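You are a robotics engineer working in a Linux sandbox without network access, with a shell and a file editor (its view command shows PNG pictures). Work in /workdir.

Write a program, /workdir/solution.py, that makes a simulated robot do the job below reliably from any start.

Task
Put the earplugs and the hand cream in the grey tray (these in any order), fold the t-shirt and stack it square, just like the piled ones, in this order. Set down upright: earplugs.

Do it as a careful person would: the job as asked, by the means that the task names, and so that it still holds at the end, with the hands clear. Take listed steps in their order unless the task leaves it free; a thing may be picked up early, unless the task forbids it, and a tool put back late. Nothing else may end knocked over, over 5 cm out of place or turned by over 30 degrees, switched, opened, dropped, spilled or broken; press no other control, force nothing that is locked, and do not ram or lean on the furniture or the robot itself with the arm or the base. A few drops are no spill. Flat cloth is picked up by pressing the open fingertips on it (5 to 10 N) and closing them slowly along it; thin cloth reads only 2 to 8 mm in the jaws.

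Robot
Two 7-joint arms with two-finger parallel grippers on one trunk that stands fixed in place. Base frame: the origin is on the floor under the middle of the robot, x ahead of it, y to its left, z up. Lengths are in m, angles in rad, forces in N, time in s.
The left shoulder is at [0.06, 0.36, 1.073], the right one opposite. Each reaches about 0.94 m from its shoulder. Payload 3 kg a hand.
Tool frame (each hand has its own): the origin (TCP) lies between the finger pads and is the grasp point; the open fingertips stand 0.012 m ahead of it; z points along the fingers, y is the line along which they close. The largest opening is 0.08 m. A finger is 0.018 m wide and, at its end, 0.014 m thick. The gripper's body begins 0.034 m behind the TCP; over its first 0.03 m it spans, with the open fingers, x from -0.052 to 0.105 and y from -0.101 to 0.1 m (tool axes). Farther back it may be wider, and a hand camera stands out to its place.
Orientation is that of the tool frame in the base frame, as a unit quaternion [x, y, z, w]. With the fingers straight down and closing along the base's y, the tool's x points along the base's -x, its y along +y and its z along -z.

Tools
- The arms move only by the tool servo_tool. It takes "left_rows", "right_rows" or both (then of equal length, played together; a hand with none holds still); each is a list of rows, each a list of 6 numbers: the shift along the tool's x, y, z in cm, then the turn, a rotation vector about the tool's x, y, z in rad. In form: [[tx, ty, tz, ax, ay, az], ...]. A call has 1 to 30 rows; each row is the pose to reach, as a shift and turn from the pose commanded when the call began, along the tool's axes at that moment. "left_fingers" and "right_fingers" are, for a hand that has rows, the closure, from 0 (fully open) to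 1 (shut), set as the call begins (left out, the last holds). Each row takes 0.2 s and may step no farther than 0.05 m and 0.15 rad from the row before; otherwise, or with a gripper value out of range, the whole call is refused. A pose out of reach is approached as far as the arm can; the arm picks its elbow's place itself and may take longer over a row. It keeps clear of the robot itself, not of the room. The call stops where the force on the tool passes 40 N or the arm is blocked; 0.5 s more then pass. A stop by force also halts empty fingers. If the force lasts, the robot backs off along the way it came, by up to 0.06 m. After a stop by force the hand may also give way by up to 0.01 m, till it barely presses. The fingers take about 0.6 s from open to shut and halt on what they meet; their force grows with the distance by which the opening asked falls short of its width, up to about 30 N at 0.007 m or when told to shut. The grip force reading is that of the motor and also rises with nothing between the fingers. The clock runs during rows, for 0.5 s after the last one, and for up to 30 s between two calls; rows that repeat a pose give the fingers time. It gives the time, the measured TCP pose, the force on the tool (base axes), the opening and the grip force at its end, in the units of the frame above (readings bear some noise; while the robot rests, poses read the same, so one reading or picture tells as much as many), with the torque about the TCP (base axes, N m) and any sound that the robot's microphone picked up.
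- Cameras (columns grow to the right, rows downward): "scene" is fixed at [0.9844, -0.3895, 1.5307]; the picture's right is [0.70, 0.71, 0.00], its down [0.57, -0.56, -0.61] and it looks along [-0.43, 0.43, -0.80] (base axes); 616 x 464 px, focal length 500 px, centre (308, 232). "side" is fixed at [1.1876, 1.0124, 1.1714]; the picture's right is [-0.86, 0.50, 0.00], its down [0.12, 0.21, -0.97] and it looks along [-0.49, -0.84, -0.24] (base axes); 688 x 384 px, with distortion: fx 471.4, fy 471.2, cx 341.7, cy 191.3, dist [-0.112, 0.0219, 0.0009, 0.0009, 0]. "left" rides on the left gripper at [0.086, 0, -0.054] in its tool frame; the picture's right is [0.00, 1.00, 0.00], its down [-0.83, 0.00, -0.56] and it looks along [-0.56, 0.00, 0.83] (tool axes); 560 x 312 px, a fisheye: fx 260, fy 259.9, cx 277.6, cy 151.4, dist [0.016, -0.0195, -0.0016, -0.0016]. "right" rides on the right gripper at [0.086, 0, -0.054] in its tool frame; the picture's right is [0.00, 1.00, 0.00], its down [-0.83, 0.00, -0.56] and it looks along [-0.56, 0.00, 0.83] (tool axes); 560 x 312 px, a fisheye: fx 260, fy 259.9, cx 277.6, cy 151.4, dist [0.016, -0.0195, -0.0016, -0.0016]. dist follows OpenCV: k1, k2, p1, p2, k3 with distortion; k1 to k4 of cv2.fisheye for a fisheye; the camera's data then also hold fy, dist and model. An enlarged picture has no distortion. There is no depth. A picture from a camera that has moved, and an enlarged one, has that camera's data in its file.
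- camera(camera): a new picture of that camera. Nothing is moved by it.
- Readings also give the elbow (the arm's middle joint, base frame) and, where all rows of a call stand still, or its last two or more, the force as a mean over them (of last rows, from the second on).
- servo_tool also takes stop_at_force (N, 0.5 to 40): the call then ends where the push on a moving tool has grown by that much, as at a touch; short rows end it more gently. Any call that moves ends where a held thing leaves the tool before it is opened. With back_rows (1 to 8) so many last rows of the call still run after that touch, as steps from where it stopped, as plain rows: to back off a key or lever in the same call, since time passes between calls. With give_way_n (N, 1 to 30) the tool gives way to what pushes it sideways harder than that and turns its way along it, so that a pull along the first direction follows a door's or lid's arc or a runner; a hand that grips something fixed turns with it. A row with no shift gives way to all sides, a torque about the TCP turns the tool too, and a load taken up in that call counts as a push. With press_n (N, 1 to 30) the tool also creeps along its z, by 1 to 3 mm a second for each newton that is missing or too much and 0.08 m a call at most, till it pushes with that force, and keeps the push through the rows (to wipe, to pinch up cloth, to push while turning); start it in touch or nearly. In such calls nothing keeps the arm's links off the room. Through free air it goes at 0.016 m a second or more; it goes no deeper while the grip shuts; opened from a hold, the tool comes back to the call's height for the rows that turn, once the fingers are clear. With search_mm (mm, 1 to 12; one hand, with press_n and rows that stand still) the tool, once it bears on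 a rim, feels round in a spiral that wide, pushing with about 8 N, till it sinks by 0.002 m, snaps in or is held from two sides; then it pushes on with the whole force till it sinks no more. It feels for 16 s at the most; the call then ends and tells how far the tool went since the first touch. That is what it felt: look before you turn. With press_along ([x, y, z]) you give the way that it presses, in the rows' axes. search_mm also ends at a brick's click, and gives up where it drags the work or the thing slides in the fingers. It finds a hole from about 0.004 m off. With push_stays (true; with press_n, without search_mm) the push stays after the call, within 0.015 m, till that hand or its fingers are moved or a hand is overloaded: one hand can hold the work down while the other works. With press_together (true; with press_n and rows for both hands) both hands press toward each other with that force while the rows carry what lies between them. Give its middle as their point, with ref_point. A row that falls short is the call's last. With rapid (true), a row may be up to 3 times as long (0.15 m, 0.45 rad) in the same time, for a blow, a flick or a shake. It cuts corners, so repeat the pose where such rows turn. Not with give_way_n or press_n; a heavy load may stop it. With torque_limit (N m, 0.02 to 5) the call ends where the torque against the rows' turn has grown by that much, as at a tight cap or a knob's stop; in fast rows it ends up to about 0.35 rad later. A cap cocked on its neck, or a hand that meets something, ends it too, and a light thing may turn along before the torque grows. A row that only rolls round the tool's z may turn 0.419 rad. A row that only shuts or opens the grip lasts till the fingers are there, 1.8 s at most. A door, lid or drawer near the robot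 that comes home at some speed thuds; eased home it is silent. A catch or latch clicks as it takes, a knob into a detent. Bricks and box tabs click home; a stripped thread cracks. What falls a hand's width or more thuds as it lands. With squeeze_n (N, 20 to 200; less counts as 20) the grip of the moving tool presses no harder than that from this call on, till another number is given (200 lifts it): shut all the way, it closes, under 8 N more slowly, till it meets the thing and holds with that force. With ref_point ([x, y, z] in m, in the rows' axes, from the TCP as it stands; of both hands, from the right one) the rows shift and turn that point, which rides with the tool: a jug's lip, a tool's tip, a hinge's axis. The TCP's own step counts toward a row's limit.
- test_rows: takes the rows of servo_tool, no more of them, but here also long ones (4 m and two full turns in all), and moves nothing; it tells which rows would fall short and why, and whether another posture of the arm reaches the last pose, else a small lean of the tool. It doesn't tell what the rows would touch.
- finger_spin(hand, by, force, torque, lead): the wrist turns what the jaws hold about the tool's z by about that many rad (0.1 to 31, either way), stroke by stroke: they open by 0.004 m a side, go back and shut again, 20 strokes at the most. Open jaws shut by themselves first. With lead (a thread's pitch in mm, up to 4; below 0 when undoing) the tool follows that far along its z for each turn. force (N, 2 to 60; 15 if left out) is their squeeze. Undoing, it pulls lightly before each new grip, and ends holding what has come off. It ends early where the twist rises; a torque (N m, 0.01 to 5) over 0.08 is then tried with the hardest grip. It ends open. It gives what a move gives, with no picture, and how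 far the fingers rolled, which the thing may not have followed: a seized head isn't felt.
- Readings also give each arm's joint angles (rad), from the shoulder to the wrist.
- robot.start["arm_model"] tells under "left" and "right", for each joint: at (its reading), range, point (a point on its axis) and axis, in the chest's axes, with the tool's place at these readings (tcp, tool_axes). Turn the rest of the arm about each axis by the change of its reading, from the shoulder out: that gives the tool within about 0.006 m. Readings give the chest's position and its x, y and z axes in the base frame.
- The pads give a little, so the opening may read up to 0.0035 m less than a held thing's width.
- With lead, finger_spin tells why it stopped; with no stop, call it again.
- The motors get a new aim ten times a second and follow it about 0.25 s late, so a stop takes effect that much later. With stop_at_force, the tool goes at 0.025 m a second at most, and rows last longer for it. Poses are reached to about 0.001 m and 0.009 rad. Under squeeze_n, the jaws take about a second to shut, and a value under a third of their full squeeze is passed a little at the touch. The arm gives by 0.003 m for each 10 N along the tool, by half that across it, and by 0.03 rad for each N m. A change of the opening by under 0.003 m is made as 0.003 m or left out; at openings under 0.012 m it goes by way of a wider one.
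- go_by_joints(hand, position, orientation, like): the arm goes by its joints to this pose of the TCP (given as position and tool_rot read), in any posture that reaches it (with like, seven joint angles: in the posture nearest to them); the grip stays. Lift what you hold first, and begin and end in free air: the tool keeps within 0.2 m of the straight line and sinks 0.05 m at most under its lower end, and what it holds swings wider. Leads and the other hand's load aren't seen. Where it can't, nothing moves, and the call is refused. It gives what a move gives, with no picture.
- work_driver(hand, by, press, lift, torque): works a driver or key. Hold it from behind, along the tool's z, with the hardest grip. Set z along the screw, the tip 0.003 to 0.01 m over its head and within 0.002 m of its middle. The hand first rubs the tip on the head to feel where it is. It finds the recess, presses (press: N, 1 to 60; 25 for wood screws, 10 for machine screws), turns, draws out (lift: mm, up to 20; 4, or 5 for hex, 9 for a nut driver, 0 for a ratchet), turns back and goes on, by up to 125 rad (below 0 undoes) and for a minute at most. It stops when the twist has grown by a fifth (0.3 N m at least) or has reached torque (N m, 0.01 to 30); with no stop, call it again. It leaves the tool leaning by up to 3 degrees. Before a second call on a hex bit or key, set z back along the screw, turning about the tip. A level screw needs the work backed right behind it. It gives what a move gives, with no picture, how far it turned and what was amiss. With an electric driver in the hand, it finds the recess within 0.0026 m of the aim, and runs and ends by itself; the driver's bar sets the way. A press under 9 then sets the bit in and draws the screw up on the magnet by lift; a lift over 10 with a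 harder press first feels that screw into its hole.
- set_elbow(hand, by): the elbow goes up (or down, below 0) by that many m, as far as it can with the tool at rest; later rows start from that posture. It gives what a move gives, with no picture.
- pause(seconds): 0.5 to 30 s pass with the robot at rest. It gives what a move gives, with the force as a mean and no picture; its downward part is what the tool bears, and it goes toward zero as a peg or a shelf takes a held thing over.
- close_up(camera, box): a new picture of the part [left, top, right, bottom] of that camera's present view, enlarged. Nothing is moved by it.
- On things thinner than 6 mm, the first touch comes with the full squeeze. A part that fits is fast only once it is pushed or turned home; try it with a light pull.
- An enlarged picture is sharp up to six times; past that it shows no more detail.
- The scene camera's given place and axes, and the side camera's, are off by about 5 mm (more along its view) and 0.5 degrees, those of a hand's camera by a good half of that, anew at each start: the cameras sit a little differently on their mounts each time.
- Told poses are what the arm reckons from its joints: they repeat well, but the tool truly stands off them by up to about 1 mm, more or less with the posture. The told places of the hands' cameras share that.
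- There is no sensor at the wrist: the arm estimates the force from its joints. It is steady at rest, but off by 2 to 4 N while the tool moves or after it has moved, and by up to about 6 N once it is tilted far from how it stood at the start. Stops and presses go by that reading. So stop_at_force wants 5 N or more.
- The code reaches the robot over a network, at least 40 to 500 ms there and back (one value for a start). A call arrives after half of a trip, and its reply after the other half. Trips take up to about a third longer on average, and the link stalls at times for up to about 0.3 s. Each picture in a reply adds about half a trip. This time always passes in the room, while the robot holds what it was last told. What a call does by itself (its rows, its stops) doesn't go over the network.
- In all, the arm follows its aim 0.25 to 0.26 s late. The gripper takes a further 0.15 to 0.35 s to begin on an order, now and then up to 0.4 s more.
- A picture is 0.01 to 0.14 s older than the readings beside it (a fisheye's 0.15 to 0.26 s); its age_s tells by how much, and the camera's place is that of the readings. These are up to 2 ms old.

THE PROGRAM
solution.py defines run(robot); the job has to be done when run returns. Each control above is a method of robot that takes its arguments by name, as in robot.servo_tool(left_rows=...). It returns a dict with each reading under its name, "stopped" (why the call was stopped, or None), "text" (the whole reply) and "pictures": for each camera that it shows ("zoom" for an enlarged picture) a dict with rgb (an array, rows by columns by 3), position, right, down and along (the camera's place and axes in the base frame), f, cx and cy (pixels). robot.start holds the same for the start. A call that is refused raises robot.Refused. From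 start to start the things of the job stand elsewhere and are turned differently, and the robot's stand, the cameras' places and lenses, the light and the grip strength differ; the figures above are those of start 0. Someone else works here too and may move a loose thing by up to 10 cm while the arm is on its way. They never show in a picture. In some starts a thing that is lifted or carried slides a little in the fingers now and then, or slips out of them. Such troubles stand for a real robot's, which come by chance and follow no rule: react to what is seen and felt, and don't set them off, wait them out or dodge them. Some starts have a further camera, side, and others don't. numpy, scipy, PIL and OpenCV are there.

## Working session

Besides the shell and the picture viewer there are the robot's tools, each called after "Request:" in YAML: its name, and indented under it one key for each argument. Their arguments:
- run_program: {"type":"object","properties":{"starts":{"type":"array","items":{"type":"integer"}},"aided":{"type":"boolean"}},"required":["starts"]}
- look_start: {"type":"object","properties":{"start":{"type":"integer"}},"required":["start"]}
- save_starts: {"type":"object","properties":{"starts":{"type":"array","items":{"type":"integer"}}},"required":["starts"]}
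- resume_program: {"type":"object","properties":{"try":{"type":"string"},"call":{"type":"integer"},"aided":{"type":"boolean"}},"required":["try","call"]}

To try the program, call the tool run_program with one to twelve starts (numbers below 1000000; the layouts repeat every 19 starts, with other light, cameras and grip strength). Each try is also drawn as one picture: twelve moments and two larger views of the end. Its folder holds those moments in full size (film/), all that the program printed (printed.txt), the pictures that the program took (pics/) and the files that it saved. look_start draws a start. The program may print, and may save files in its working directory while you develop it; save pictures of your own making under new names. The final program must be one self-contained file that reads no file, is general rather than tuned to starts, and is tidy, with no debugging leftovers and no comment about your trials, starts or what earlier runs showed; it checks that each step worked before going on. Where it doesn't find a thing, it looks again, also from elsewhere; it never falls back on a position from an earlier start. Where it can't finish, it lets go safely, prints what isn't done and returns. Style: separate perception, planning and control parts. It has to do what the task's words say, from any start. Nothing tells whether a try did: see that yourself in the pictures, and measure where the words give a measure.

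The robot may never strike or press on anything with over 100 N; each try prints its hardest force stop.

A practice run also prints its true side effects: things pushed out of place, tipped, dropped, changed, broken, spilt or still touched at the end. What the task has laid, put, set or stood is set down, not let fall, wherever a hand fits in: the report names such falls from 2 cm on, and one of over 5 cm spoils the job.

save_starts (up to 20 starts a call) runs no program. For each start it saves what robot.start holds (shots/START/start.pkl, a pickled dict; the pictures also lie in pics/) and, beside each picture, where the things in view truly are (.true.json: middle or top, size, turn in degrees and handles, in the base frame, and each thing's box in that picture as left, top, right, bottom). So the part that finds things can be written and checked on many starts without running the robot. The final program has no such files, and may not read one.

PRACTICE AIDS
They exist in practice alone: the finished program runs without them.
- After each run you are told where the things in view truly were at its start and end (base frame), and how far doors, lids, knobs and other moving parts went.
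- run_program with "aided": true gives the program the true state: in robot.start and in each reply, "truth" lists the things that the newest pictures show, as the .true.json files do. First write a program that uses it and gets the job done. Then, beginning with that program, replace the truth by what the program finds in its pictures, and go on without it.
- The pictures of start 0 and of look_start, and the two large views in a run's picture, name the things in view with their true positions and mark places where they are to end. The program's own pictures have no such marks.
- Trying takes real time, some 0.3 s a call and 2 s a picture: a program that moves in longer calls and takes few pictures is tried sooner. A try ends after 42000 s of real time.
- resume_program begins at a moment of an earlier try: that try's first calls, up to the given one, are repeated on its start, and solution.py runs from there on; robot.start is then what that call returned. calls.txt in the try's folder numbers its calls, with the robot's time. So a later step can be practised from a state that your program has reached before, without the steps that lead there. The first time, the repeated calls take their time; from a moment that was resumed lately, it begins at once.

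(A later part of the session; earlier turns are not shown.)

```bash
cd /workdir && cat src/e_job.py
```

```text
# ------------------------------------------------------------------------------------- the job

HOLDS_CLOTH, HOLDS_TWO_LAYERS = 0.0015, 0.0033
SHOULDER_HALF_SPAN = 0.18
HEM_SETBACK = 0.05


class Job:
    """The steps of the job; each looks before it acts and checks what came of it."""

    def __init__(self, robot):
        self.robot, self.arms = robot, Arms(robot)
        self.bench = Bench(ROUGH_BENCH_HEIGHT, None, None)
        self.mount_shift = {hand: np.zeros(3) for hand in HANDS}
        self.pile = self.pile_home = self.tray = self.tray_home = None
        self.pile_height = ROUGH_PILE_HEIGHT
        self.shirt_y = None

    # Looking

    def picture(self, hand):
        data = self.robot.camera(camera=hand)["pictures"][hand]
        return Picture(data, self.arms.opening(hand), self.bench.z, self.mount_shift[hand])

    def look_from(self, height, **spots):
        """Take the named hands, open, above these spots and get a picture from each."""
        self.arms.move({hand: reaching(hand, np.asarray(xy), self.bench.z + height, 0) for hand, xy in spots.items()},
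                       openings={hand: FULL_OPENING for hand in spots})
        for hand in spots:
            self.arms.unwind(hand)
        return [self.picture(hand) for hand in spots]

    def search(self, name, hand, around, find, height=0.42):
        """Look for a thing from above a spot and, if it does not show, from elsewhere."""
        for *shift, scale in ((0, 0, 1), (0.05, -0.1, 1), (-0.03, 0.1, 1), (-0.04, 0, 0.6), (-0.04, -0.15, 0.6), (0.06, 0, 0.6)):
            found = find(*self.look_from(max(0.2, height * scale), **{hand: np.add(around, shift)}))
            if found:
                return found
        raise Trouble(f"the {name} was not found")

    def see_pile(self, expected):
        around = np.clip(expected.centre[0] - 0.14, 0.5, 0.64), max(expected.centre[1], -0.68)
        self.pile = self.search("pile", "right", around, lambda picture: follow_pile(
            picture, self.bench, self.pile._replace(place=expected), self.pile_height))
        return self.pile.place

    def see_shirt(self, y, height=0.36):
        """The shirt's outline, seen by both hands, and the two pictures."""
        pictures = self.look_from(height, left=(0.56, y + 0.17), right=(0.56, y - 0.17))
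        outlines = cloth_outlines(pictures, self.bench, 0.004, pile=self.pile)
        if not outlines:
            raise Trouble("the shirt was not found")
        return outlines[0], pictures

    def survey(self):
        """Calibrate the hand cameras and measure the table and the pile."""
        for x, height in ((0.6, 0.40), (0.56, 0.43), (0.62, 0.36)):
            pictures = self.look_from(height, left=(x, 0.25), right=(x, -0.55))
            shifts = [find_mount_shift(picture, self.arms.pose(hand)) for hand, picture in zip(HANDS, pictures)]
            if all(shift is not None for shift in shifts):
                break
        self.mount_shift.update({hand: shift for hand, shift in zip(HANDS, shifts) if shift is not None})
        self.bench = self.search("table", "left", (0.53, 0.25), lambda picture: find_bench([picture], self.bench.z))
        bare = find_bare_spot([self.picture("left")], self.bench)
        self.arms.move({"left": pose(bare, self.bench.z + 0.1)}, openings={"left": 0.02})
        self.arms.move({"left": pose(bare, self.bench.z + 0.025)}, stop_at_force=8)
        self.arms.touch_down(["left"], 9)
        self.bench = self.bench._replace(z=self.arms.pose("left").point[2] - FINGERTIP)
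        self.arms.rise(["left"], 0.12)
        self.pile = self.search("pile", "right", (0.62, -0.58), lambda picture: find_pile(picture, self.bench), 0.46)
        self.pile_home = self.pile.place

    # Jars and tray

    def see_jars(self):
        """Look for the tray and the jars. Tells how the jars lie and where there is cloth."""
        jars, trays, cloth = dict.fromkeys(JARS), [], []

        def find(picture):
            jars.update({jar: find_jar(picture, self.bench, jar) for jar in JARS if not jars[jar]})
            trays.extend(filter(None, [find_tray(picture, self.bench)]))
            cloth.extend(cloth_outlines([picture], self.bench, 0.01))
            return trays and all(jars.values())

        y = max(self.bench.left - 0.33, self.tray.centre[1] - 0.05 if self.tray else 0)
        self.search("tray or a jar", "left", (0.62, y), find, 0.36)
        self.tray = trays[0]
        return jars, cloth

    def fill_tray(self):
        """Handle one jar at a time, looking anew each time, until both stand in the tray."""
        for _ in range(12):
            jars, cloth = self.see_jars()
            waiting = [jar for jar, lie in jars.items() if lie.tip or not in_tray(jar, lie.centre, self.tray)]
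            if not waiting:
                return
            jar = waiting[0]
            try:
                if jars[jar].tip:
                    self.stand_up(jar, jars[jar])
                else:
                    self.put_in_tray(jar, jars, cloth)
            except Trouble as trouble:
                print(f"Looking for the {jar.name} again: {trouble}")
                self.let_go()
        raise Trouble("the jars did not get into the tray")

    def pick(self, jar, lie, grasp, opening=FULL_OPENING):
        """Take a jar, checking on the way that it is still there. Tells where it was taken."""
        arms = self.arms
        for gap, leeway in ((0.12, 0.025), (0.055, 0.012)):
            arms.move({"left": raised(grasp, gap)}, openings={"left": opening})
            seen = find_jar(self.picture("left"), self.bench, jar)
            if not seen or distance(seen.centre, lie.centre) > leeway or seen.tip == 90 != lie.tip:
                raise Trouble("it is no longer where it was")
            grasp, lie = shifted(grasp, np.append(seen.centre - lie.centre, 0)), seen
        arms.move({"left": raised(grasp, 0.035)})
        if not arms.lower("left", grasp.point[2]):
            raise Trouble("the fingers met something")
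        arms.set_fingers(["left"], 0, squeeze_n=25)
        if arms.opening("left") < 0.025:
            raise Trouble("the grasp missed")
        return grasp

    def put_in_tray(self, jar, jars, cloth):
        """Carry a standing jar over the tray's wall and set it down; if that fails, take it back."""
        arms, other = self.arms, next(other for other in JARS if other != jar)
        slot = plan_slot(jar, self.tray, other, jars[other].centre)
        walls = evenly(np.repeat(rectangle(self.tray, TRAY_LENGTH, TRAY_WIDTH), 5, 0))
        obstacles = np.vstack([jars[other].centre + other.radius * unit(np.arange(0, 360, 30)), walls, *cloth])
        plan = plan_jar_move(jars[jar].centre, slot, self.bench.z + jar.grip, obstacles)
        if plan is None:
            raise Trouble("it is out of reach")
        grasp, goal = self.pick(jar, jars[jar], plan[0]), plan[1]
        passes_other = distance(np.linspace(grasp.point[:2], slot.centre, 20), jars[other].centre).min() < 0.075
        lift = max(TRAY_HEIGHT, other.height * passes_other) + 0.014
        for start, end in ((grasp, goal), (goal, grasp)):
            arms.move({"left": raised(start, lift)}, {"left": raised(end, lift)}, step=0.025)
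            if arms.lower("left", end.point[2], slack=0.016):
                break
        arms.release(["left"], arms.opening("left") + 0.012, (0, 0, 0.1))

    def stand_up(self, jar, lie):
        """Take a fallen jar one step toward standing: to a bare corner, or through a quarter turn there."""
        arms, z = self.arms, self.bench.z + jar.radius
        corner = np.array([self.bench.front + 0.1, self.bench.left - 0.1])
        if lie.tip == 180:
            grasp = self.pick(jar, lie, reaching("left", lie.centre, self.bench.z + jar.grip, -90))
            goal = pose(corner, z + 0.014, 180, 60, 0)
        elif distance(lie.centre, corner) > 0.06 or abs(lie.angle) > 25:
            yaw = wrap(lie.angle + 135, 180) - 45
            grasp = self.pick(jar, lie, reaching("left", lie.centre, z + 0.016, yaw), jar.height + 0.02)
            goal = pose(corner, z + 0.012, yaw - lie.angle)
        else:
            grasp = self.pick(jar, lie, pose(spot(lie, jar.height / 2 - 0.013, 0), z, lie.angle + 180))
            goal = pose(corner, self.bench.z + jar.height - 0.012, 180, 66, 0)
        lift = 0.042 if distance(lie.centre, corner) > 0.06 else 0.025
        arms.move({"left": raised(grasp, lift)}, {"left": raised(goal, lift)}, step=0.03)
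        arms.lower("left", goal.point[2])
        arms.release(["left"], arms.opening("left") + 0.02, -0.06 * goal.axes[:, 2])
        arms.rise(["left"], 0.1)

    def slide_tray(self, goal):
        """Slide the tray by one of its walls."""
        arms = self.arms
        for attempt in range(5):
            jars, _ = self.see_jars()
            if distance(self.tray.centre, goal.centre) < 0.02 and abs(self.tray.angle - goal.angle) < 10:
                return
            point = plan_tray_hold(self.tray, jars)
            hold, target = (pose(spot(tray, *point), self.bench.z + 0.021, tray.angle) for tray in (self.tray, goal))
            arms.move({"left": raised(hold, 0.1)}, {"left": raised(hold, 0.04)}, openings={"left": 0.028})
            if arms.lower("left", hold.point[2]):
                arms.set_fingers(["left"], 0, squeeze_n=20)
                arms.move({"left": raised(target, arms.pose("left").point[2] - target.point[2])}, step=0.02)
                self.tray = goal
            arms.release(["left"], 0.025, (0, 0, 0.1))
        raise Trouble("the tray could not be slid")

    def clear_tray_away(self):
        self.tray_home = self.tray
        self.slide_tray(Place(np.array([np.clip(self.tray.centre[0], 0.66, 0.76), min(self.bench.left - 0.06, 0.47)]), 0))

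    # Pile

    def slide_pile(self, goal, within, degrees, left_limit=np.inf):
        place = self.see_pile(self.pile.place)
        for _ in range(5):
            if distance(place.centre, goal.centre) < within and abs(wrap(place.angle - goal.angle)) < degrees:
                return
            aim = goal._replace(angle=place.angle + wrap(goal.angle - place.angle))
            if abs(aim.angle - place.angle) < degrees * 0.7:
                aim = goal._replace(angle=place.angle)
            self.pile_height = self.arms.drag("right", plan_drag(self.pile, aim, self.bench, left_limit),
                                              self.bench.z + self.pile_height) - self.bench.z
            place = self.see_pile(aim)
        raise Trouble("the pile could not be slid")

    def return_pile(self):
        """Push the pile home from its side, since pressing on it would shift the shirt that it carries."""
        home = self.pile_home
        place = self.see_pile(self.pile.place)
        for _ in range(4):
            if misplacement(place, home) < 0.03:
                return
            fingers, end = plan_push(self.pile, home)
            note("push", fingers[0], fingers[-1], end)
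            if misplacement(end, home) < min(0.04, misplacement(place, home) - 0.008):
                self.arms.push("right", fingers, self.bench.z)
            elif misplacement(place, home) < 0.04:
                return
            else:
                self.arms.drag("right", plan_drag(self.pile, home, self.bench, np.inf), self.bench.z + self.pile_height)
                end = home
            place = self.see_pile(end)
            note("pile", place, "home", home)
        raise Trouble("the pile could not be put back")

    # Shirt

    def check_hold(self, hands=HANDS, least=HOLDS_CLOTH):
        for hand in hands:
            if self.arms.opening(hand) < least:
                raise Trouble(f"the {hand} hand does not hold the cloth")

    def pinch(self, targets, deeper, least=HOLDS_CLOTH, **options):
        """Pinch the cloth; a hand that gets too few layers tries again farther in from the edge."""
        for enough in (least, least, HOLDS_CLOTH, HOLDS_CLOTH):
            self.arms.pinch(targets, **options)
            targets = {hand: shifted(target, np.append(0.01 * deeper[hand], 0))
                       for hand, target in targets.items() if self.arms.opening(hand) < enough}
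            if not targets:
                return
            self.arms.release(list(targets), 0.04, (0, 0, 0.04))
        raise Trouble("the cloth could not be pinched")

    def lane(self):
        """The middle of the free stretch of table between the pile and the tray."""
        pile_edge = rectangle(*self.pile)[:, 1].max()
        return np.clip((pile_edge + self.tray.centre[1] - TRAY_WIDTH / 2) / 2, -0.01, 0.03)

    def see_cuffs(self):
        def find_roughly(picture):
            outlines = cloth_outlines([picture], self.bench, 0.006, pile=self.pile)
            return outlines and find_cuffs(outlines[0])

        def find_closely(picture):
            outlines = cloth_outlines([picture], self.bench, 0.006, Grid.around(middle, 0.2, 0.001), self.pile)
            return outlines and find_cuffs(outlines[0])

        rough = self.search("shirt's cuffs", "right", (0.56, self.pile.place.centre[1] + 0.42), find_roughly, 0.3)
        middle = (rough[0].point + rough[1].point) / 2
        return self.search("shirt's cuffs", "right", middle - [0.04, 0], find_closely, 0.2)

    def spread(self):
        """Lift the shirt by its cuffs and lay it down with its hem toward the robot."""
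        arms, z, front, y = self.arms, self.bench.z, self.bench.front, self.lane()
        left, right = self.see_cuffs()
        way = min(left, right, key=lambda corner: corner.point[0]).inward
        at_left, at_right = spot(Place(left.point, way), 0.039, 0.014), spot(Place(right.point, way), 0.012, 0.012)
        arms.move({"left": pose(at_left + [-0.07, 0.33], z + 0.21, way - 47, 12)}, openings={"left": 0.04})
        self.pinch({"right": pose(at_right, z, way - 27)}, {"right": unit(way + 45)}, thickness=0.008)
        arms.move({"right": pose(at_right + [0.008, -0.052], z + 0.11, way - 27, 30, 80)})
        self.pinch({"left": pose(at_left, z, way - 47, 12)}, {"left": unit(way)})
        arms.move({"left": pose((0.62, at_left[1] + 0.13), z + 0.26, -35, 30), "right": pose((0.66, at_right[1] - 0.07), z + 0.26, 10, 30)},
                  {"left": pose((0.62, y + 0.18), z + 0.51, -25, 45), "right": pose((0.62, y - 0.34), z + 0.51, 0, 45)},
                  {"left": pose((0.56, y + 0.35), z + 0.66, -15, 55), "right": pose((0.56, y - 0.35), z + 0.66, -5, 55)})
        self.check_hold()
        path = ((3, front - 0.05, 0.59, 0.35, 45), (5, front - 0.05, 0.36, 0.35, 30), (8, 0.84, 0.24, 0.35, 30),
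                (3, 0.89, 0.33, 0.35, 40), (6, 0.87, 0.07, 0.30, 22))
        arms.move(*(Swing(rows, "even", abreast(x, y, z + height, half_span, tilt, (None, None)))
                    for rows, x, height, half_span, tilt in path))
        self.check_hold()
        arms.release(HANDS, 0.06)

    def take_edge(self, place, points, **options):
        """Pinch two points of an edge that faces the robot. Tells how far apart to hold them, halved."""
        self.pinch({hand: pose(point, self.bench.z, place.angle + yaw) for hand, point, yaw in zip(HANDS, points, (-90, 90))},
                   {hand: unit(place.angle + way) for hand, way in zip(HANDS, (-60, 60))}, **options)
        return distance(*(self.arms.pose(hand).point for hand in HANDS)) / 2 + 0.003

    def swing(self, y, half_span, *path):
        """Carry the cloth between both hands through (rows, pace, x, height, tilt)."""
        self.arms.move(*(Swing(rows, pace, abreast(x, y, self.bench.z + height, half_span, tilt))
                         for rows, pace, x, height, tilt in path))
        self.check_hold()

    def turn_over(self, hem, length):
        """Lift the shirt by its hem and lay it down, other side up, with its collar toward the robot."""
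        y, clear = self.lane(), self.bench.front - 0.06
        half_span = self.take_edge(hem, spot(hem, 0.03, np.array([1, -1]) * (length / 2 - 0.015)))
        self.swing(y, half_span, (7, "start", 0.62, 0.36, 10), (7, "stop", 0.58, 0.72, 40))
        self.swing(y, half_span, (3, "soft", clear, 0.68, 35), (6, "soft", clear, 0.31, 10), (10, "soft", 0.86, 0.45, 40),
                   (2, "even", 0.86, 0.45, 40), (10, "soft", 0.86, 0.06, 15))
        self.arms.release(HANDS, 0.05)

    def fold_in_half(self, collar, outline):
        """Lift the shirt by its shoulders, lay its lower half down and the upper half back over it."""
        y, hem_goal = self.shirt_y, self.bench.front + 0.024
        sides = np.array([1, -1]) * SHOULDER_HALF_SPAN
        inset = 0.034 + np.nanmedian([extent(outline, collar, side)[0] for side in sides])
        half_span = self.take_edge(collar, spot(collar, inset, sides), least=HOLDS_TWO_LAYERS, force=9)
        drag_height = 0.403 - 1.25 * (inset - 0.085)
        for attempt in range(3):
            hem = self.lay_lower_half(half_span, drag_height)
            note("hem", hem, "inset", inset, "height", drag_height)
            if abs(hem - hem_goal) < 0.02:
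                break
            drag_height += (hem_goal - hem) / 3.2
        x = hem - HEM_SETBACK + inset - 0.017
        self.swing(y, half_span, (5, "soft", x + 0.005, 0.075, 0), (3, "even", x, 0.028, 0))
        self.arms.release(HANDS, 0.045)
        return Place(np.array([hem - HEM_SETBACK, y]), 0)

    def lay_lower_half(self, half_span, drag_height):
        """Draw the hanging shirt over the table's edge and begin to fold it back. Tells where the hem lies."""
        y, clear = self.shirt_y, self.bench.front - 0.06
        self.swing(y, half_span, (7, "start", 0.62, 0.36, 10), (7, "stop", 0.58, 0.70, 40))
        self.swing(y, half_span, (3, "soft", clear, 0.66, 35), (5, "soft", clear, 0.34, 10), (9, "soft", 0.87, drag_height, 40),
                   (4, "soft", 0.895, 0.28, 35), (7, "soft", 0.70, 0.16, 0))
        return find_laid_hem([self.picture(hand) for hand in HANDS], self.bench, y)

    def fold_onto_pile(self, collar, length):
        """Lift the halved shirt along its left crease and lay it on the pile with both sides under."""
        arms, z, pile = self.arms, self.bench.z, self.pile
        far, near = spot(collar, np.array([length - 0.025, 0.072]), pile.width / 2)
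        lean = next((tilt for tilt in range(12, 40, 2)
                     if stretch("left", pose(far, z + 0.016, -180, tilt, 0)) < FULL_STRETCH), 40)
        arms.move(Swing(8, "start", {"left": pose((0.68, 0.25), z + 0.26, -100, 5, -20), "right": pose((0.55, -0.15), z + 0.36, 10, 5, 30)}),
                  Swing(7, "stop", {"left": pose(far, z + 0.12, -180, lean, 0), "right": pose(near - [0.03, 0.13], z + 0.16, 25, 15)}),
                  openings={hand: 0.05 for hand in HANDS})
        self.pinch({"left": pose(far, z, -180, lean, 0), "right": pose(near, z, 25, 15)},
                   {"left": -unit(collar.angle), "right": unit(collar.angle)}, least=0.0036, opening=0.05, thickness=0.008, force=9)
        span = arms.pose("left").point - arms.pose("right").point
        half_span, angle = np.linalg.norm(span) / 2 + 0.004, pile.place.angle + 180
        arms.move(Swing(5, "soft", in_line((far + near) / 2 - [0, 0.02], heading(span), z + 0.12, half_span, 12)),
                  Swing(8, "start", in_line(np.array([0.70, 0.06]), 30, z + 0.36, half_span, 20)),
                  Swing(9, "stop", in_line(np.array([0.62, -0.12]), 85, z + 0.64, half_span, 35)))
        self.check_hold()
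        middle = 0.009 - length / 2 + distance(spot(collar, length, pile.width / 2), (far + near) / 2)

        def over_pile(inward, height, tilt):
            return in_line(spot(pile.place, middle, inward - pile.width / 2), angle, z + self.pile_height + height, half_span, tilt)

        arms.move(Swing(9, "soft", over_pile(0.02, 0.56, 30)), Swing(4, "even", over_pile(0.02, 0.56, 30)))
        arms.move(Swing(12, "soft", over_pile(0.27, 0.26, 20)))
        arms.move(Swing(12, "soft", over_pile(0.018, 0.04, 0)))
        self.check_hold()
        arms.release(HANDS, 0.04, np.append(0.02 * unit(angle + 30), 0.08))
        self.pile_height += 0.022
        arms.move(Swing(9, "soft", {"left": pose((0.5, 0.2), z + 0.36), "right": pose((0.52, pile.place.centre[1]), z + 0.41)}),
                  openings={hand: FULL_OPENING for hand in HANDS})

    def smooth(self):
        """Stroke the far corner of the fold outward, where the cloth tends to curl."""
        place, z = self.pile.place, self.bench.z + self.pile_height + FINGERTIP
        start, end = (pose(spot(place, *at), z, place.angle + 180) for at in ((-0.085, 0.07), (-0.19, 0.08)))
        self.arms.move({"right": raised(start, 0.09)}, {"right": start}, openings={"right": 0.056})
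        self.arms.move({"right": end}, step=0.015)
        self.arms.rise(["right"], 0.09)

    def halve_shirt(self):
        """Get the shirt folded in half. Tells the collar's place and the folded length."""
        self.shirt_y = 0.045
        self.spread()
        outline, _ = self.see_shirt(self.lane())
        hem = find_hem(outline)
        note("hem edge", hem)
        if not hem:
            raise Trouble("the hem was not found")
        self.turn_over(*hem)
        outline, _ = self.see_shirt(self.lane())
        collar = find_collar(outline)
        note("collar", collar)
        if not collar:
            raise Trouble("the collar was not found")
        expected = self.fold_in_half(collar, outline)
        return self.see_half(expected)

    def see_half(self, expected):
        """The place of the halved shirt's collar, with the middle line taken from the print, and its length."""
        outline, pictures = self.see_shirt(self.shirt_y)
        logo = find_print(pictures, outline, self.bench.z + 0.01)
        if not logo or abs(logo.angle) > 10:
            raise Trouble("the shirt does not lie folded in half")
        ends = [extent(outline, logo, across)[1] for across in (0.13, -0.13)]
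        logo = logo._replace(angle=logo.angle - np.degrees((ends[0] - ends[1]) / 0.26) / 2)
        collar = Place(spot(logo, local(logo, expected.centre)[0], 0), logo.angle)
        note("half", expected, logo, ends)
        self.shirt_edge = outline[:, 1].min()
        return collar, extent(outline, collar, self.pile.width / 2)[1]

    def stack_shirt(self):
        self.clear_tray_away()
        collar, length = self.halve_shirt()
        self.slide_pile(Place(np.array([self.bench.front + 0.095, -0.43]), -68), 0.015, 7, self.shirt_edge)
        self.fold_onto_pile(collar, length)
        self.smooth()

    def put_back(self):
        self.return_pile()
        self.slide_tray(self.tray_home)

    def let_go(self):
        """Put down what the hands hold and take them clear."""
        arms = self.arms
        if 0.02 < arms.opening("left") < 0.06 and arms.reading["left_grip_force"] > 5:
            arms.lower("left", self.bench.z + 0.022)
        arms.set_fingers(HANDS, FULL_OPENING)
        arms.rise([hand for hand in HANDS if arms.pose(hand).point[2] < self.bench.z + 0.15] or ["left"], 0.1)


def note(*values):
    print(*values)


def run(robot):
    job = Job(robot)
    job.survey()
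    job.fill_tray()
    job.stack_shirt()
    job.put_back()
```

```bash
cd /workdir && cat dev/wrap.py dev/r_full.py dev/views.py dev/lg.sh; ls runs | tail -30
```

```text
# ---- DEV WRAPPER
import time as _time, traceback as _tb, sys as _sys, pickle as _pk, base64 as _b64


def LOG(*a):
    with open('log.txt', 'a') as f:
        print(*a, file=f)


def note(*a):
    with np.printoptions(precision=3, suppress=True, linewidth=200):
        LOG('   #', *[round(x, 4) if isinstance(x, float) else x for x in a])


_print = print
def print(*a, **k):
    _print(*a, **k)
    if 'file' not in k: LOG('   PRINT', *a)


class Spy:
    def __init__(s, robot, n=0):
        s.r, s.start, s.Refused, s.n, s.cpu = robot, robot.start, robot.Refused, n, _time.process_time()

    def __getattr__(s, name):
        def call(**a):
            cpu = _time.process_time() - s.cpu
            rep = getattr(s.r, name)(**a)
            s.n += 1
            fr, who = _sys._getframe(1), []
            while fr and len(who) < 3:
                if fr.f_code.co_name not in ('_servo', '<listcomp>', '<genexpr>', '<lambda>', '<dictcomp>', 'move', 'stay', 'picture', 'look_from', 'run'): who.append(fr.f_code.co_name)
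                fr = fr.f_back
            f = lambda v, n=3: ','.join(f'{x:.{n}f}' for x in v)
            o = f"[{s.n}] {'<'.join(who)} {a.get('camera') or len(a.get('left_rows') or a.get('right_rows') or [])} t={rep.get('time_s')} w={_time.time() % 100000:.0f}" + (f' cpu={cpu:.1f}' if cpu > 0.5 else '')
            for h in HANDS:
                if h + '_rows' in a: o += f" | {h[0]} {f(rep[h + '_position'])} F{f(rep[h + '_ft_force'], 0)} o{rep[h + '_opening'] * 1000:.1f} g{rep[h + '_grip_force']:.0f}" + (' q' + f(rep[h + '_joint angles'], 1) if QLOG else '')
                if a.get('hand') == h: o += f" | {name} {h[0]} {f(rep[h + '_position'])} q{f(rep[h + '_joint angles'], 1)}"
            if rep.get('stopped'): o += ' STOP ' + str(rep['stopped'])[:90]
            if 'camera' in a:
                for t in rep.get('truth') or []:
                    if 'neck' in t: o += f"\n      T hem {f(t['own_corners'][0])} {f(t['own_corners'][1])} cuff {f(t['own_corners'][2])} {f(t['own_corners'][3])} neck {f(t['neck'])} top {t['top_z']} C {' '.join(f(c[:2]) for c in t['corners'])}"
                    elif 'centre' in t and TRUTH and any(k in t['name'] for k in TRUTH): o += f"\n      T {t['name']} {f(t['centre'])} {t.get('yaw')}"
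            LOG(o)
            s.cpu = _time.process_time()
            return rep
        return call


def keep(job, tag, **more):
    state = {k: v for k, v in vars(job).items() if k not in ('robot', 'arms')}
    LOG(f'STATE {tag} {job.robot.n} ' + repr(dict(state, **more)).replace('\n', ' ').replace('np.float64', '').replace('array(', 'np.array('))


def restore(job, state):
    vars(job).update(state)


TRUTH = ('folded',)
QLOG = True
_final_run = run


def run(robot):
    try:
        dev(robot)
    except Exception:
        LOG(_tb.format_exc())
        _print(_tb.format_exc().strip().split("\n")[-1])


def after(name, extra=None):
    inner = getattr(Job, name)
    def outer(job, *a, **k):
        out = inner(job, *a, **k)
        if extra: extra(job)
        keep(job, name, **({'OUT': out} if out is not None and name != 'see_shirt' else {}))
        return out
    outer.__code__ = outer.__code__.replace(co_name='run')
    setattr(Job, name, outer)


def scene(job): job.robot.camera(camera='scene')
def top(job):
    c = job.pile.place.centre
    job.look_from(0.42, right=(np.clip(c[0] - 0.1, 0.5, 0.66), max(c[1], -0.68)))
def hooks():
    for n in ('survey', 'fill_tray', 'clear_tray_away', 'spread', 'turn_over', 'fold_in_half', 'see_half', 'slide_pile', 'return_pile'): after(n)
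    after('fold_onto_pile', top); after('smooth', top)
def dev(robot):
    hooks()
    _final_run(Spy(robot))
#!/usr/bin/env python3
# views.py RUN starts pattern[,z] [slice] : top-down views of the pictures whose log line matches; pairs of left/right are merged
exec(open('/workdir/dev/see.py').read())
xr=eval(os.environ.get('X','0.48,1.08')); yr=eval(os.environ.get('Y','-0.4,0.45')); res=float(os.environ.get('R',0.002)); C=int(os.environ.get('C',0))
pat,z=(sys.argv[3]+',0.745').split(',')[:2]; z=float(z); rows=[]
def render(ps,xr,yr):
    g=Grid(xr,yr,res); ch=[]
    for k in range(3):
        for p in ps: p.maps['c']=p.maps['rgb'][...,k]
        ch.append(np.nan_to_num(g.view(ps,'c',z)))
    im=np.stack(ch[::-1],-1).clip(0,255); im=255*(im/255)**float(os.environ.get('G',0.8))
    im=np.ascontiguousarray(im.astype(np.uint8).transpose(1,0,2)[::-1,::-1])
    px=lambda x,y:(int(round(im.shape[1]-1-(y-yr[0])/res)),int(round(im.shape[0]-1-(x-xr[0])/res)))
    for x in np.arange(np.ceil(xr[0]*10),xr[1]*10)/10:
        for y in np.arange(np.ceil(yr[0]*10),yr[1]*10)/10: cv2.drawMarker(im,px(x,y),(0,0,255),cv2.MARKER_CROSS,5)
        cv2.putText(im,f'{x:.1f}',(0,px(x,0)[1]),0,0.35,(0,0,255),1)
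    for y in np.arange(np.ceil(yr[0]*10),yr[1]*10)/10: cv2.putText(im,f'{y:.1f}',(px(0,y)[0]-10,im.shape[0]-2),0,0.35,(0,0,255),1)
    return im,px
for rs in sys.argv[2].split(','):
    run,s=rs.split(':') if ':' in rs else (sys.argv[1],rs)
    groups=[]; last=None
    for p,f,l,T,st in calls(run,s,pat):
        n=int(l[1:l.index(']')])
        if last==n-1 and len(groups[-1][0])==1 and f.endswith('right') and groups[-1][1].endswith('left'): groups[-1][0].append(p); groups[-1][2]=groups[-1][2]|T
        else: groups.append([[p],f,T,n])
        last=n
    if len(sys.argv)>4: groups=eval(f'groups[{sys.argv[4]}]') if ':' in sys.argv[4] else [groups[int(k)] for k in sys.argv[4].split(',') if -len(groups)<=int(k)<len(groups)]
    row=[]
    for ps,f,T,n in groups:
        if os.environ.get('A'):
            c=ps[0].eye[:2]+[0.17,0]; c=T['pile'][:2] if 'pile' in T else c; a=float(os.environ['A']); xr=(c[0]-a,c[0]+a-1e-6); yr=(c[1]-a,c[1]+a-1e-6)
        im,px=render(ps,xr,yr)
        for k,col in (('hem',(0,255,255)),('cuff',(255,0,255)),('neck',(0,255,0))):
            for q in T.get(k,[]): cv2.circle(im,px(*q[:2]),3,col,1)
        if 'pile' in T and os.environ.get('A'):
            cv2.polylines(im,[np.array([px(*q) for q in rectangle(Place(T['pile'][:2],T['pile'][3]+90),0.372,0.286)])],True,(0,200,255),1)
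        for col,t in(((0,0,0),3),((0,255,255),1)): cv2.putText(im,f'{s}:[{n}] {f[:3]}',(30,14),0,0.45,col,t)
        row.append(im)
    rows.append(row)
if C: flat=sum(rows,[]); rows=[flat[k:k+C] for k in range(0,len(flat),C)]
rows=[r for r in rows if r]; n=max(map(len,rows)); h,w=rows[0][0].shape[:2]
cv2.imwrite('/workdir/v/o.png',np.vstack([np.hstack([cv2.resize(i,(w,h)) for i in r]+[np.zeros((h,w,3),np.uint8)]*(n-len(r))) for r in rows]))
#!/bin/bash
# lg.sh RUN START [from-pattern] [to-pattern]
sed -n "/${3:-STATE clear_tray_away}/,/${4:-ZZZZ}/p" /workdir/runs/$1_start$2/log.txt | grep -v "^STATE" | sed 's/ w=[0-9]*//; s/t=None//; s/stopped in row/row/; s/<stack_shirt//; s/<halve_shirt//' | cut -c1-${W:-170}
031_start22
031_start23
031_start27
031_start28
031_start32
032_start20
032_start22
032_start27
032_start32
032_start35
032_start37
033_start22
033_start32
033_start37
034_start38
034_start39
034_start41
034_start42
034_start44
034_start47
035_start17
035_start41
035_start42
035_start5
036_start17
036_start42
036_start5
037_start41
037_start42
038_start41
```

```bash
cd /workdir && cat dev/r_push.py dev/r_virt.py dev/see.py; grep -l "getcwd" dev/*.py; ls runs/034_start38 | head -20; nproc; free -g | head -2
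```

```text
def dev(robot):
    spy = Spy(robot); job = Job(spy); arms = job.arms
    job.survey(); keep(job, 'survey')
    def q(tag): note(tag, 'q', np.array(arms.reading['right_joint angles']), 'elbow', np.array(arms.reading['right_elbow']))
    home = job.pile.place
    goal = Place(np.array([0.65, home.centre[1] - 0.03]), -60)
    for k, (yaw, tilt, gap) in enumerate([(0, 10, 0.003), (0, 0, 0.003), (0, 15, 0.002)]):
        job.slide_pile(goal, 0.03, 10)
        off, places = plan_push(job.pile, Place(goal.centre + [0.14, -0.15], -3))
        note('plan', tilt, off, places[0], places[-1])
        rim = [Place(spot(p, -job.pile.length / 2 - 0.009, off), p.angle) for p in places]
        poses = [fingertips_at(pose(p.centre, job.bench.z, p.angle + yaw, tilt, p.angle), gap) for p in rim]
        first = shifted(poses[0], np.append(-0.03 * unit(rim[0].angle), 0))
        arms.move({'right': raised(first, 0.09)}, {'right': raised(first, 0.02)}, {'right': first}, openings={'right': 0.08}); q('down')
        arms.move({'right': poses[0]}, step=0.015)
        spy.camera(camera='right')
        for part in np.array_split(np.arange(1, len(poses)), 3):
            arms.move(*({'right': poses[i]} for i in part)); q('pushed')
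            note('expect', places[part[-1]])
            spy.camera(camera='right')
        arms.move({'right': shifted(poses[-1], np.append(-0.025 * unit(rim[-1].angle), 0.01))})
        arms.rise(['right'], 0.1)
        note('seen', job.see_pile(places[-1]), 'planned', places[-1])
def dev(robot):
    global plan_tracks, find_laid_hem, extent
    spy = Spy(robot); job = Job(spy); arms = job.arms
    job.survey(); d = job.bench.left - 0.494
    job.tray = Place(np.array([0.75, min(0.436 + d, 0.47)]), 0); job.shirt_y = 0.045
    inner = plan_tracks
    plan_tracks = lambda *a: {h: [Pose(np.maximum(p.point, [-9, -9, 0.845]), p.axes) for p in t] for h, t in inner(*a).items()}
    Arms.touch_down = lambda *a: None
    Arms.opening = lambda *a: 0.005
    Arms.set_fingers = lambda *a, **k: None
    servo = Arms._servo
    Arms._servo = lambda s, rows, o, opt: servo(s, rows, o, {k: v for k, v in opt.items() if k != 'press_n'})
    Job.picture = lambda *a: None
    def cuffs():
        job.look_from(0.3, right=(0.56, -0.29 + d)); job.look_from(0.2, right=(0.585, -0.3 + d))
        return Corner(np.array([0.588, -0.256 + d]), 90, 15, 0), Corner(np.array([0.663, -0.343 + d]), 90, 15, 0)
    job.see_cuffs = cuffs
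    job.look_from(0.36, left=(0.62, 0.42))
    job.spread()
    job.look_from(0.36, left=(0.56, 0.17), right=(0.56, -0.17)); job.turn_over(Place(np.array([0.68, 0.0]), 2), 0.47)
    job.look_from(0.36, left=(0.56, 0.17), right=(0.56, -0.17))
    find_laid_hem = lambda *a: 0.56; extent = lambda *a: (0.05, 0.36)
    job.fold_in_half(Place(np.array([0.61, 0.0]), 0), None)
    job.look_from(0.36, left=(0.56, 0.215), right=(0.56, -0.125))
    goal = Place(np.array([0.635, -0.43]), -68)
    job.look_from(0.42, right=(0.64, max(-0.68, job.pile.place.centre[1])))
    arms.drag('right', plan_drag(job.pile, goal, job.bench, -0.21), 0.779); job.pile = job.pile._replace(place=goal); job.pile_height = 0.039
    job.look_from(0.42, right=(0.5, -0.43))
    job.fold_onto_pile(Place(np.array([0.515, 0.045]), 0), 0.355); job.smooth()
    job.look_from(0.42, right=(0.5, -0.43))
    arms.push('right', plan_push(job.pile, job.pile_home)[0], job.bench.z)
    job.look_from(0.42, right=(0.64, -0.68))
import sys,json,glob,os,time; sys.path.insert(0,'/workdir/dev')
import geo
for f in ('a_base','b_see'): exec(compile(open(f'/workdir/src/{f}.py').read(),f,'exec'))
np.set_printoptions(precision=3,suppress=True,linewidth=160)
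def P(path,opening=0.08): return Picture(geo.load(path),opening,0.74)
def RP(run,s,n,opening=0.08): return P(sorted(glob.glob(f'/workdir/runs/{run}_start{s}/pics/{n}*.png'))[0][:-4],opening)
def truth(s):
    T={}
    for f in glob.glob(f'/workdir/shots/{s}/pics/*.true.json'):
        for t in json.load(open(f))['things']: T[t['name']]=t
    return T
ctr=lambda t:np.array(t.get('centre',t.get('top')))[:2]
import pickle
def SP(s,h):
    st=pickle.load(open(f'/workdir/shots/{s}/start.pkl','rb')); d=st['pictures'][h]; tool=Pose(np.array(st[h+'_position']),Rotation.from_quat(st[h+'_tool_rot']).as_matrix())
    sh=find_mount_shift(Picture(d,0.08,0.74),tool); return Picture(d,0.08,0.74,np.zeros(3) if sh is None else sh),sh
def note(*a): NOTES.append(a)
NOTES=[]
import re
def calls(run,s,pat=''):
    """yield (picture path, log line, truth dict, state) for each camera call of a logged run"""
    d=f'/workdir/runs/{run}_start{s}'; pics=[f[:-4] for f in sorted(glob.glob(d+'/pics/*.png')) if '/000_' not in f]
    L=open(d+'/log.txt').read().split('\n'); out=[]; st={}; op={'l':0.08,'r':0.08}
    for l in L:
        if l.startswith('STATE') and not st: st=eval(l.split(' ',3)[3])
    for l in L:
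        for h,o in re.findall(r'\| ([lr]) .*? o([\d.]+) g',l): op[h]=float(o)/1000
        m=re.match(r'\[\d+\] \S+ (left|right|scene|side) ',l)
        if m: out.append([pics[len(out)],l,{},m[1],op.get(m[1][0],0)])
        m=re.match(r'      T ([a-z ]+) ([-\d.,]+) \S+$',l)
        if m: out[-1][2][m[1]]=np.array(eval(m[2]))
        m=re.match(r'      T hem (\S+) (\S+) cuff (\S+) (\S+) neck (\S+)',l)
        if m: v=[np.array(eval(x)) for x in m.groups()]; out[-1][2].update(hem=v[:2],cuff=v[2:4],neck=v[4:])
        m=re.match(r'      T folded work t-shirt (\S+) (\S+)',l)
        if m and eval(m[1])[2]>0.76: out[-1][2]['pile']=np.array([*eval(m[1]),float(m[2])])
    for f,l,T,h,o in out:
        if h in HANDS and re.search(pat,l): yield Picture(geo.load(f),o,0.74,st['mount_shift'][h]),os.path.basename(f),l,T,st
dev/lib0.py
calls.txt
film
film.png
log.txt
pics
printed.txt
solution.py
2
               total        used        free      shared  buff/cache   available
Mem:               3           0           3           0           0           3
```

```bash
cd /workdir && W=200 dev/lg.sh 034 38 | head -120
```

```text
[52] search<see_cuffs<spread 9 t=92.3 | r 0.560,-0.237,1.040 F3,1,1 o80.0 g0
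[53] search<see_cuffs<spread right 
      T hem 0.758,-0.388,0.742 0.780,-0.382,0.741 cuff 0.596,-0.181,0.741 0.687,-0.274,0.746 neck 0.854,0.012,0.746 top 0.814
[54] search<see_cuffs<spread 3 t=95.2 | r 0.588,-0.250,0.941 F2,1,1 o80.0 g0
[55] search<see_cuffs<spread right 
      T hem 0.758,-0.388,0.742 0.780,-0.382,0.741 cuff 0.596,-0.181,0.741 0.687,-0.274,0.746 neck 0.854,0.012,0.746 top 0.814
[56] spread 7 t=98.8 | l 0.553,0.147,0.951 F-2,-2,1 o39.9 g0
[57] pinch<pinch<spread 7 t=101.0 | r 0.672,-0.279,0.760 F2,1,2 o40.1 g0
[58] touch_down<pinch<pinch 3 t=102.5 | r 0.672,-0.279,0.758 F2,2,6 o40.1 g0
[59] set_fingers<pinch<pinch 1 t=104.0 | r 0.672,-0.279,0.758 F1,1,6 o4.0 g41
[60] spread 4 t=106.4 | r 0.681,-0.332,0.847 F1,-1,1 o3.8 g41
[61] pinch<pinch<spread 11 t=110.2 | l 0.621,-0.184,0.758 F-1,1,0 o39.9 g0
[62] touch_down<pinch<pinch 3 t=111.7 | l 0.622,-0.185,0.756 F-3,1,6 o39.9 g0
[63] set_fingers<pinch<pinch 1 t=117.6 | l 0.623,-0.185,0.756 F-2,1,6 o3.6 g9
[64] spread 18 t=122.2 | l 0.559,0.336,1.399 F-3,-6,-2 o4.0 g11 | r 0.559,-0.358,1.401 F3,6,-0 o3.6 g41
[65] spread 25 t=128.9 | l 0.871,0.292,0.809 F-1,0,-0 o3.6 g9 | r 0.871,-0.314,0.810 F1,-1,1 o3.6 g41
[66] set_fingers<release<spread 1 t=130.8 | l 0.871,0.292,0.809 F-1,0,-0 o59.7 g0 | r 0.871,-0.314,0.810 F1,-1,1 o60.4 g0
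[67] release<spread 2 t=132.8 | l 0.871,0.292,0.889 F-2,0,0 o59.7 g0 | r 0.872,-0.314,0.889 F1,-1,1 o60.4 g0
[68] see_shirt 9 t=135.6 | l 0.559,0.161,1.099 F-2,0,-0 o79.6 g0 | r 0.560,-0.181,1.101 F2,1,1 o80.0 g0
[69] see_shirt left 
      T hem 0.720,-0.271,0.750 0.694,0.197,0.757 cuff 0.890,0.288,0.741 0.874,-0.311,0.745 neck 0.952,0.011,0.755 top 0.8
[70] see_shirt right 
      T hem 0.720,-0.271,0.750 0.694,0.197,0.757 cuff 0.890,0.288,0.741 0.874,-0.311,0.745 neck 0.952,0.011,0.755 top 0.8
   # hem edge (Place(centre=array([ 0.709, -0.039]), angle=np.float64(4.067692090148569)), np.float64(0.4633576727184017))
[71] pinch<pinch<take_edge 15 t=140.7 | l 0.724,0.179,0.756 F-1,0,1 o39.5 g0 | r 0.754,-0.254,0.756 F2,1,2 o40.1 g0
[72] touch_down<pinch<pinch 3 t=142.2 | l 0.724,0.179,0.755 F-3,0,6 o39.7 g1 | r 0.754,-0.254,0.755 F0,1,8 o40.1 g0
[73] set_fingers<pinch<pinch 1 t=148.1 | l 0.724,0.179,0.755 F0,2,7 o3.4 g10 | r 0.754,-0.254,0.755 F2,2,8 o4.7 g12
[74] swing<turn_over 14 t=151.8 | l 0.586,0.211,1.456 F-3,1,-2 o3.2 g9 | r 0.581,-0.232,1.457 F3,-1,0 o4.6 g11
[75] swing<turn_over 30 t=158.6 | l 0.860,0.209,0.809 F-2,1,-0 o3.0 g8 | r 0.862,-0.228,0.810 F0,-0,3 o4.4 g11
[76] swing<turn_over 1 t=159.7 | l 0.860,0.209,0.800 F0,-1,0 o3.0 g8 | r 0.862,-0.229,0.801 F1,-0,2 o4.4 g11
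[77] set_fingers<release<turn_over 1 t=161.4 | l 0.860,0.209,0.800 F0,0,-0 o50.3 g0 | r 0.862,-0.229,0.801 F1,-0,2 o50.0 g0
[78] release<turn_over 2 t=162.8 | l 0.860,0.209,0.880 F-1,-0,-0 o50.3 g0 | r 0.862,-0.230,0.881 F1,-0,1 o50.0 g0
[79] see_shirt 12 t=166.4 | l 0.559,0.160,1.099 F-2,0,0 o80.0 g0 | r 0.561,-0.179,1.101 F3,-0,1 o80.0 g0
[80] see_shirt left 
      T hem 0.867,-0.241,0.769 0.840,0.224,0.788 cuff 0.716,0.269,0.753 0.749,-0.261,0.760 neck 0.629,-0.012,0.742 top 0.807
[81] see_shirt right 
      T hem 0.867,-0.241,0.769 0.840,0.224,0.788 cuff 0.716,0.269,0.753 0.749,-0.261,0.760 neck 0.629,-0.012,0.742 top 0.807
   # collar Place(centre=array([ 0.611, -0.014]), angle=np.float64(4.366659370160221))
[82] pinch<pinch<take_edge 15 t=171.5 | l 0.681,0.171,0.756 F2,0,0 o40.1 g0 | r 0.709,-0.188,0.756 F2,0,3 o40.1 g0
[83] touch_down<pinch<pinch 3 t=173.0 | l 0.682,0.170,0.754 F-1,0,7 o39.9 g0 | r 0.709,-0.188,0.755 F2,0,5 o40.1 g0
[84] set_fingers<pinch<pinch 1 t=178.9 | l 0.682,0.170,0.754 F-3,1,7 o4.7 g11 | r 0.710,-0.188,0.755 F3,-1,7 o3.8 g41
[85] swing<fold_in_half 14 t=182.6 | l 0.584,0.225,1.436 F-1,-0,-0 o4.4 g10 | r 0.581,-0.137,1.436 F3,-1,-0 o3.6 g41
[86] swing<fold_in_half 28 t=189.2 | l 0.702,0.226,0.900 F0,0,-0 o4.2 g10 | r 0.700,-0.136,0.900 F2,-0,0 o3.4 g41
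[87] fold_in_half left 
      T hem 0.696,-0.206,0.742 0.682,0.267,0.742 cuff 0.745,0.293,0.757 0.728,-0.175,0.762 neck 0.671,0.050,0.834 top 0.901
[88] fold_in_half right 
      T hem 0.696,-0.206,0.742 0.682,0.267,0.742 cuff 0.745,0.293,0.757 0.728,-0.175,0.762 neck 0.672,0.050,0.834 top 0.901
   # hem 0.66 inset 0.0838
[89] swing<fold_in_half 14 t=194.0 | l 0.581,0.229,1.441 F-2,1,-2 o4.2 g9 | r 0.581,-0.137,1.440 F2,-0,-1 o3.4 g41
[90] swing<fold_in_half 28 t=201.0 | l 0.701,0.227,0.900 F-1,0,-0 o4.0 g8 | r 0.702,-0.139,0.900 F3,1,2 o3.4 g41
[91] fold_in_half left 
      T hem 0.639,-0.218,0.742 0.616,0.258,0.742 cuff 0.727,0.262,0.745 0.723,-0.180,0.761 neck 0.667,0.049,0.839 top 0.901
[92] fold_in_half right 
      T hem 0.639,-0.218,0.742 0.616,0.258,0.742 cuff 0.726,0.262,0.745 0.723,-0.180,0.761 neck 0.669,0.049,0.838 top 0.901
   # hem 0.626 inset 0.0838
[93] swing<fold_in_half 14 t=206.2 | l 0.583,0.227,1.440 F-1,-1,-0 o4.0 g9 | r 0.582,-0.138,1.440 F2,-2,-0 o3.4 g42
[94] swing<fold_in_half 28 t=212.7 | l 0.699,0.230,0.899 F0,0,-1 o4.0 g8 | r 0.702,-0.136,0.900 F2,1,1 o3.2 g42
[95] fold_in_half left 
      T hem 0.567,-0.223,0.742 0.540,0.255,0.742 cuff 0.729,0.269,0.747 0.722,-0.167,0.760 neck 0.667,0.052,0.839 top 0.901
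[96] fold_in_half right 
      T hem 0.567,-0.223,0.742 0.540,0.255,0.742 cuff 0.729,0.269,0.747 0.722,-0.167,0.760 neck 0.666,0.052,0.839 top 0.901
   # hem 0.554 inset 0.0838
[97] swing<fold_in_half 7 t=216.1 | l 0.571,0.228,0.767 F-1,-0,0 o4.0 g8 | r 0.570,-0.137,0.769 F2,1,2 o3.2 g41
[98] set_fingers<release<fold_in_half 1 t=218.1 | l 0.571,0.228,0.768 F-1,0,0 o45.0 g0 | r 0.570,-0.137,0.769 F1,2,1 o45.0 g0
[99] release<fold_in_half 2 t=219.5 | l 0.570,0.228,0.848 F-1,-2,0 o45.0 g0 | r 0.570,-0.138,0.849 F0,-2,0 o45.0 g0
[100] see_shirt<see_half 12 t=222.8 | l 0.560,0.216,1.100 F-0,1,-1 o80.0 g0 | r 0.561,-0.124,1.100 F1,-1,-1 o80.0 g0
[101] see_shirt<see_half left 
      T hem 0.566,-0.223,0.742 0.537,0.254,0.742 cuff 0.688,0.269,0.742 0.695,-0.165,0.755 neck 0.559,0.055,0.747 top 0.773
[102] see_shirt<see_half right 
      T hem 0.566,-0.223,0.742 0.537,0.254,0.742 cuff 0.688,0.269,0.742 0.695,-0.165,0.755 neck 0.559,0.055,0.747 top 0.773
   # half Place(centre=array([0.504, 0.045]), angle=0) Place(centre=array([0.529, 0.18 ]), angle=np.float64(-8.162405678996379)) Place(centre=array([0.689, 0.04 ]), angle=0.0)
   # ends [np.float64(0.354), np.float64(0.36)]
[103] search<see_pile<slide_pile 12 t=227.2 | r 0.610,-0.656,1.160 F2,1,0 o80.0 g0
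[104] search<see_pile<slide_pile right 
      T hem 0.566,-0.223,0.742 0.537,0.254,0.742 cuff 0.688,0.269,0.742 0.695,-0.165,0.755 neck 0.559,0.055,0.747 top 0.773
[105] drag<slide_pile 9 t=230.6 | r 0.640,-0.666,0.797 F3,-1,2 o19.8 g0
[106] touch_down<drag<slide_pile 3 t=232.1 | r 0.640,-0.666,0.795 F3,-0,3 o19.8 g0
[107] touch_down<drag<slide_pile 3 t=233.6 | r 0.640,-0.665,0.792 F2,-1,3 o19.8 g0
[108] touch_down<drag<slide_pile 3 t=235.1 | r 0.640,-0.665,0.790 F2,-1,4 o19.8 g0
[109] drag<slide_pile 22 t=240.3 | r 0.594,-0.331,0.788 F-1,-2,10 o20.1 g1
[110] rise<drag<slide_pile 2 t=241.6 | r 0.594,-0.329,0.864 F3,-0,0 o19.8 g0
[111] search<see_pile<slide_pile 7 t=244.0 | r 0.499,-0.430,1.160 F2,2,-0 o79.8 g0
[112] search<see_pile<slide_pile right 
      T hem 0.566,-0.223,0.742 0.537,0.254,0.742 cuff 0.688,0.269,0.742 0.695,-0.165,0.755 neck 0.559,0.055,0.747 top 0.773
[113] drag<slide_pile 10 t=247.5 | r 0.662,-0.520,0.801 F1,-1,-0 o19.8 g0
[114] touch_down<drag<slide_pile 3 t=248.9 | r 0.663,-0.521,0.795 F1,-1,1 o19.8 g0
[115] touch_down<drag<slide_pile 3 t=250.4 | r 0.663,-0.520,0.789 F1,-1,4 o19.8 g0
[116] drag<slide_pile 4 t=252.1 | r 0.617,-0.510,0.788 F7,-2,8 o19.9 g1
[117] rise<drag<slide_pile 2 t=253.3 | r 0.615,-0.509,0.864 F2,1,1 o19.8 g0
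[118] search<see_pile<slide_pile 7 t=255.7 | r 0.499,-0.428,1.160 F-0,0,0 o80.0 g0
[119] search<see_pile<slide_pile right 
      T hem 0.566,-0.223,0.742 0.537,0.254,0.742 cuff 0.688,0.269,0.742 0.695,-0.165,0.755 neck 0.559,0.055,0.747 top 0.773
[120] fold_onto_pile<dev 15 t=260.3 | l 0.834,0.186,0.860 F0,1,-0 o50.0 g0 | r 0.544,0.052,0.901 F1,0,0 o50.0 g0
[121] pinch<pinch<fold_onto_pile 7 t=262.6 | l 0.830,0.184,0.761 F-2,0,-0 o50.0 g0 | r 0.571,0.180,0.762 F2,-0,2 o50.0 g0
[122] touch_down<pinch<pinch 3 t=264.1 | l 0.832,0.184,0.758 F-0,2,5 o50.0 g0 | r 0.573,0.181,0.758 F1,-1,5 o50.0 g0
[123] touch_down<pinch<pinch 3 t=265.5 | l 0.833,0.183,0.758 F0,1,9 o50.0 g0 | r 0.573,0.181,0.758 F-0,-2,9 o50.0 g0
[124] set_fingers<pinch<pinch 1 t=271.5 | l 0.833,0.183,0.758 F-3,0,10 o4.4 g41 | r 0.575,0.181,0.758 F2,-1,10 o7.2 g20
[125] fold_onto_pile<dev 22 t=276.7 | l 0.634,0.013,1.376 F-3,-2,-2 o3.6 g41 | r 0.607,-0.251,1.375 F1,1,1 o6.5 g17
[126] fold_onto_pile<dev 13 t=280.3 | l 0.465,-0.353,1.335 F-2,-2,-3 o3.4 g41 | r 0.582,-0.590,1.337 F0,3,-0 o6.5 g17
[127] fold_onto_pile<dev 12 t=283.6 | l 0.690,-0.239,1.039 F-1,-2,-1 o3.4 g41 | r 0.806,-0.478,1.036 F2,3,1 o6.5 g17
[128] fold_onto_pile<dev 12 t=286.8 | l 0.463,-0.352,0.818 F1,-2,0 o3.4 g41 | r 0.581,-0.593,0.818 F2,4,-1 o6.5 g17
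[129] set_fingers<release<fold_onto_pile 1 t=288.3 | l 0.462,-0.351,0.819 F-1,-0,0 o40.5 g0 | r 0.582,-0.593,0.818 F2,-1,0 o40.5 g0
[130] release<fold_onto_pile 2 t=289.7 | l 0.445,-0.341,0.898 F-1,1,-0 o40.5 g0 | r 0.565,-0.582,0.897 F2,-0,-0 o40.5 g0
[131] fold_onto_pile<dev 9 t=293.1 | l 0.500,0.199,1.101 F-2,-1,-0 o80.0 g0 | r 0.521,-0.434,1.150 F2,-1,-1 o80.0 g0
[132] top<dev 1 t=294.2 | r 0.533,-0.432,1.160 F1,-0,-1 o80.0 g0
[133] top<dev right 
      T hem 0.680,-0.552,0.781 0.633,-0.595,0.781 cuff 0.685,-0.446,0.789 0.637,-0.539,0.780 neck 0.710,-0.614,0.777 top 0.836
[134] smooth<dev 17 t=299.1 | r 0.659,-0.326,0.812 F2,-0,2 o56.0 g0
[135] smooth<dev 8 t=301.5 | r 0.621,-0.227,0.810 F3,-0,1 o56.0 g0
[136] rise<smooth 2 t=302.8 | r 0.621,-0.227,0.900 F2,-1,2 o56.0 g0
[137] top<dev 15 t=306.7 | r 0.533,-0.433,1.160 F2,-1,0 o80.0 g0
[138] top<dev right 
      T hem 0.683,-0.549,0.781 0.634,-0.595,0.781 cuff 0.682,-0.441,0.789 0.637,-0.539,0.780 neck 0.714,-0.608,0.779 top 0.826
[139] search<see_pile<slide_pile 1 t=308.3 | r 0.500,-0.434,1.160 F1,-0,1 o80.0 g0
[140] search<see_pile<slide_pile right 
      T hem 0.683,-0.549,0.781 0.634,-0.595,0.781 cuff 0.682,-0.441,0.789 0.637,-0.539,0.780 neck 0.714,-0.608,0.779 top 0.826
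[141] drag<slide_pile<put_back 8 t=311.9 | r 0.561,-0.474,0.821 F1,0,2 o19.6 g0
[142] touch_down<drag<slide_pile 3 t=313.3 | r 0.561,-0.474,0.818 F1,0,2 o19.6 g0
[143] touch_down<drag<slide_pile 3 t=314.7 | r 0.561,-0.474,0.816 F2,1,2 o19.6 g0
[144] touch_down<drag<slide_pile 3 t=316.2 | r 0.561,-0.474,0.812 F2,1,2 o19.6 g0
```

```bash
cd /workdir && grep -n "getcwd" dev/lib0.py; X=0.48,0.96 Y=-0.28,0.36 R=0.0013 C=3 G=1.3 python3 dev/views.py 034 38,39,41,42,44,47 see_half
```

```text
162:    return int(os.path.basename(os.getcwd())[:3])
165:    return int(os.getcwd().split('start')[-1]) if 'start' in os.getcwd() else int(os.environ.get('ST',3))
```

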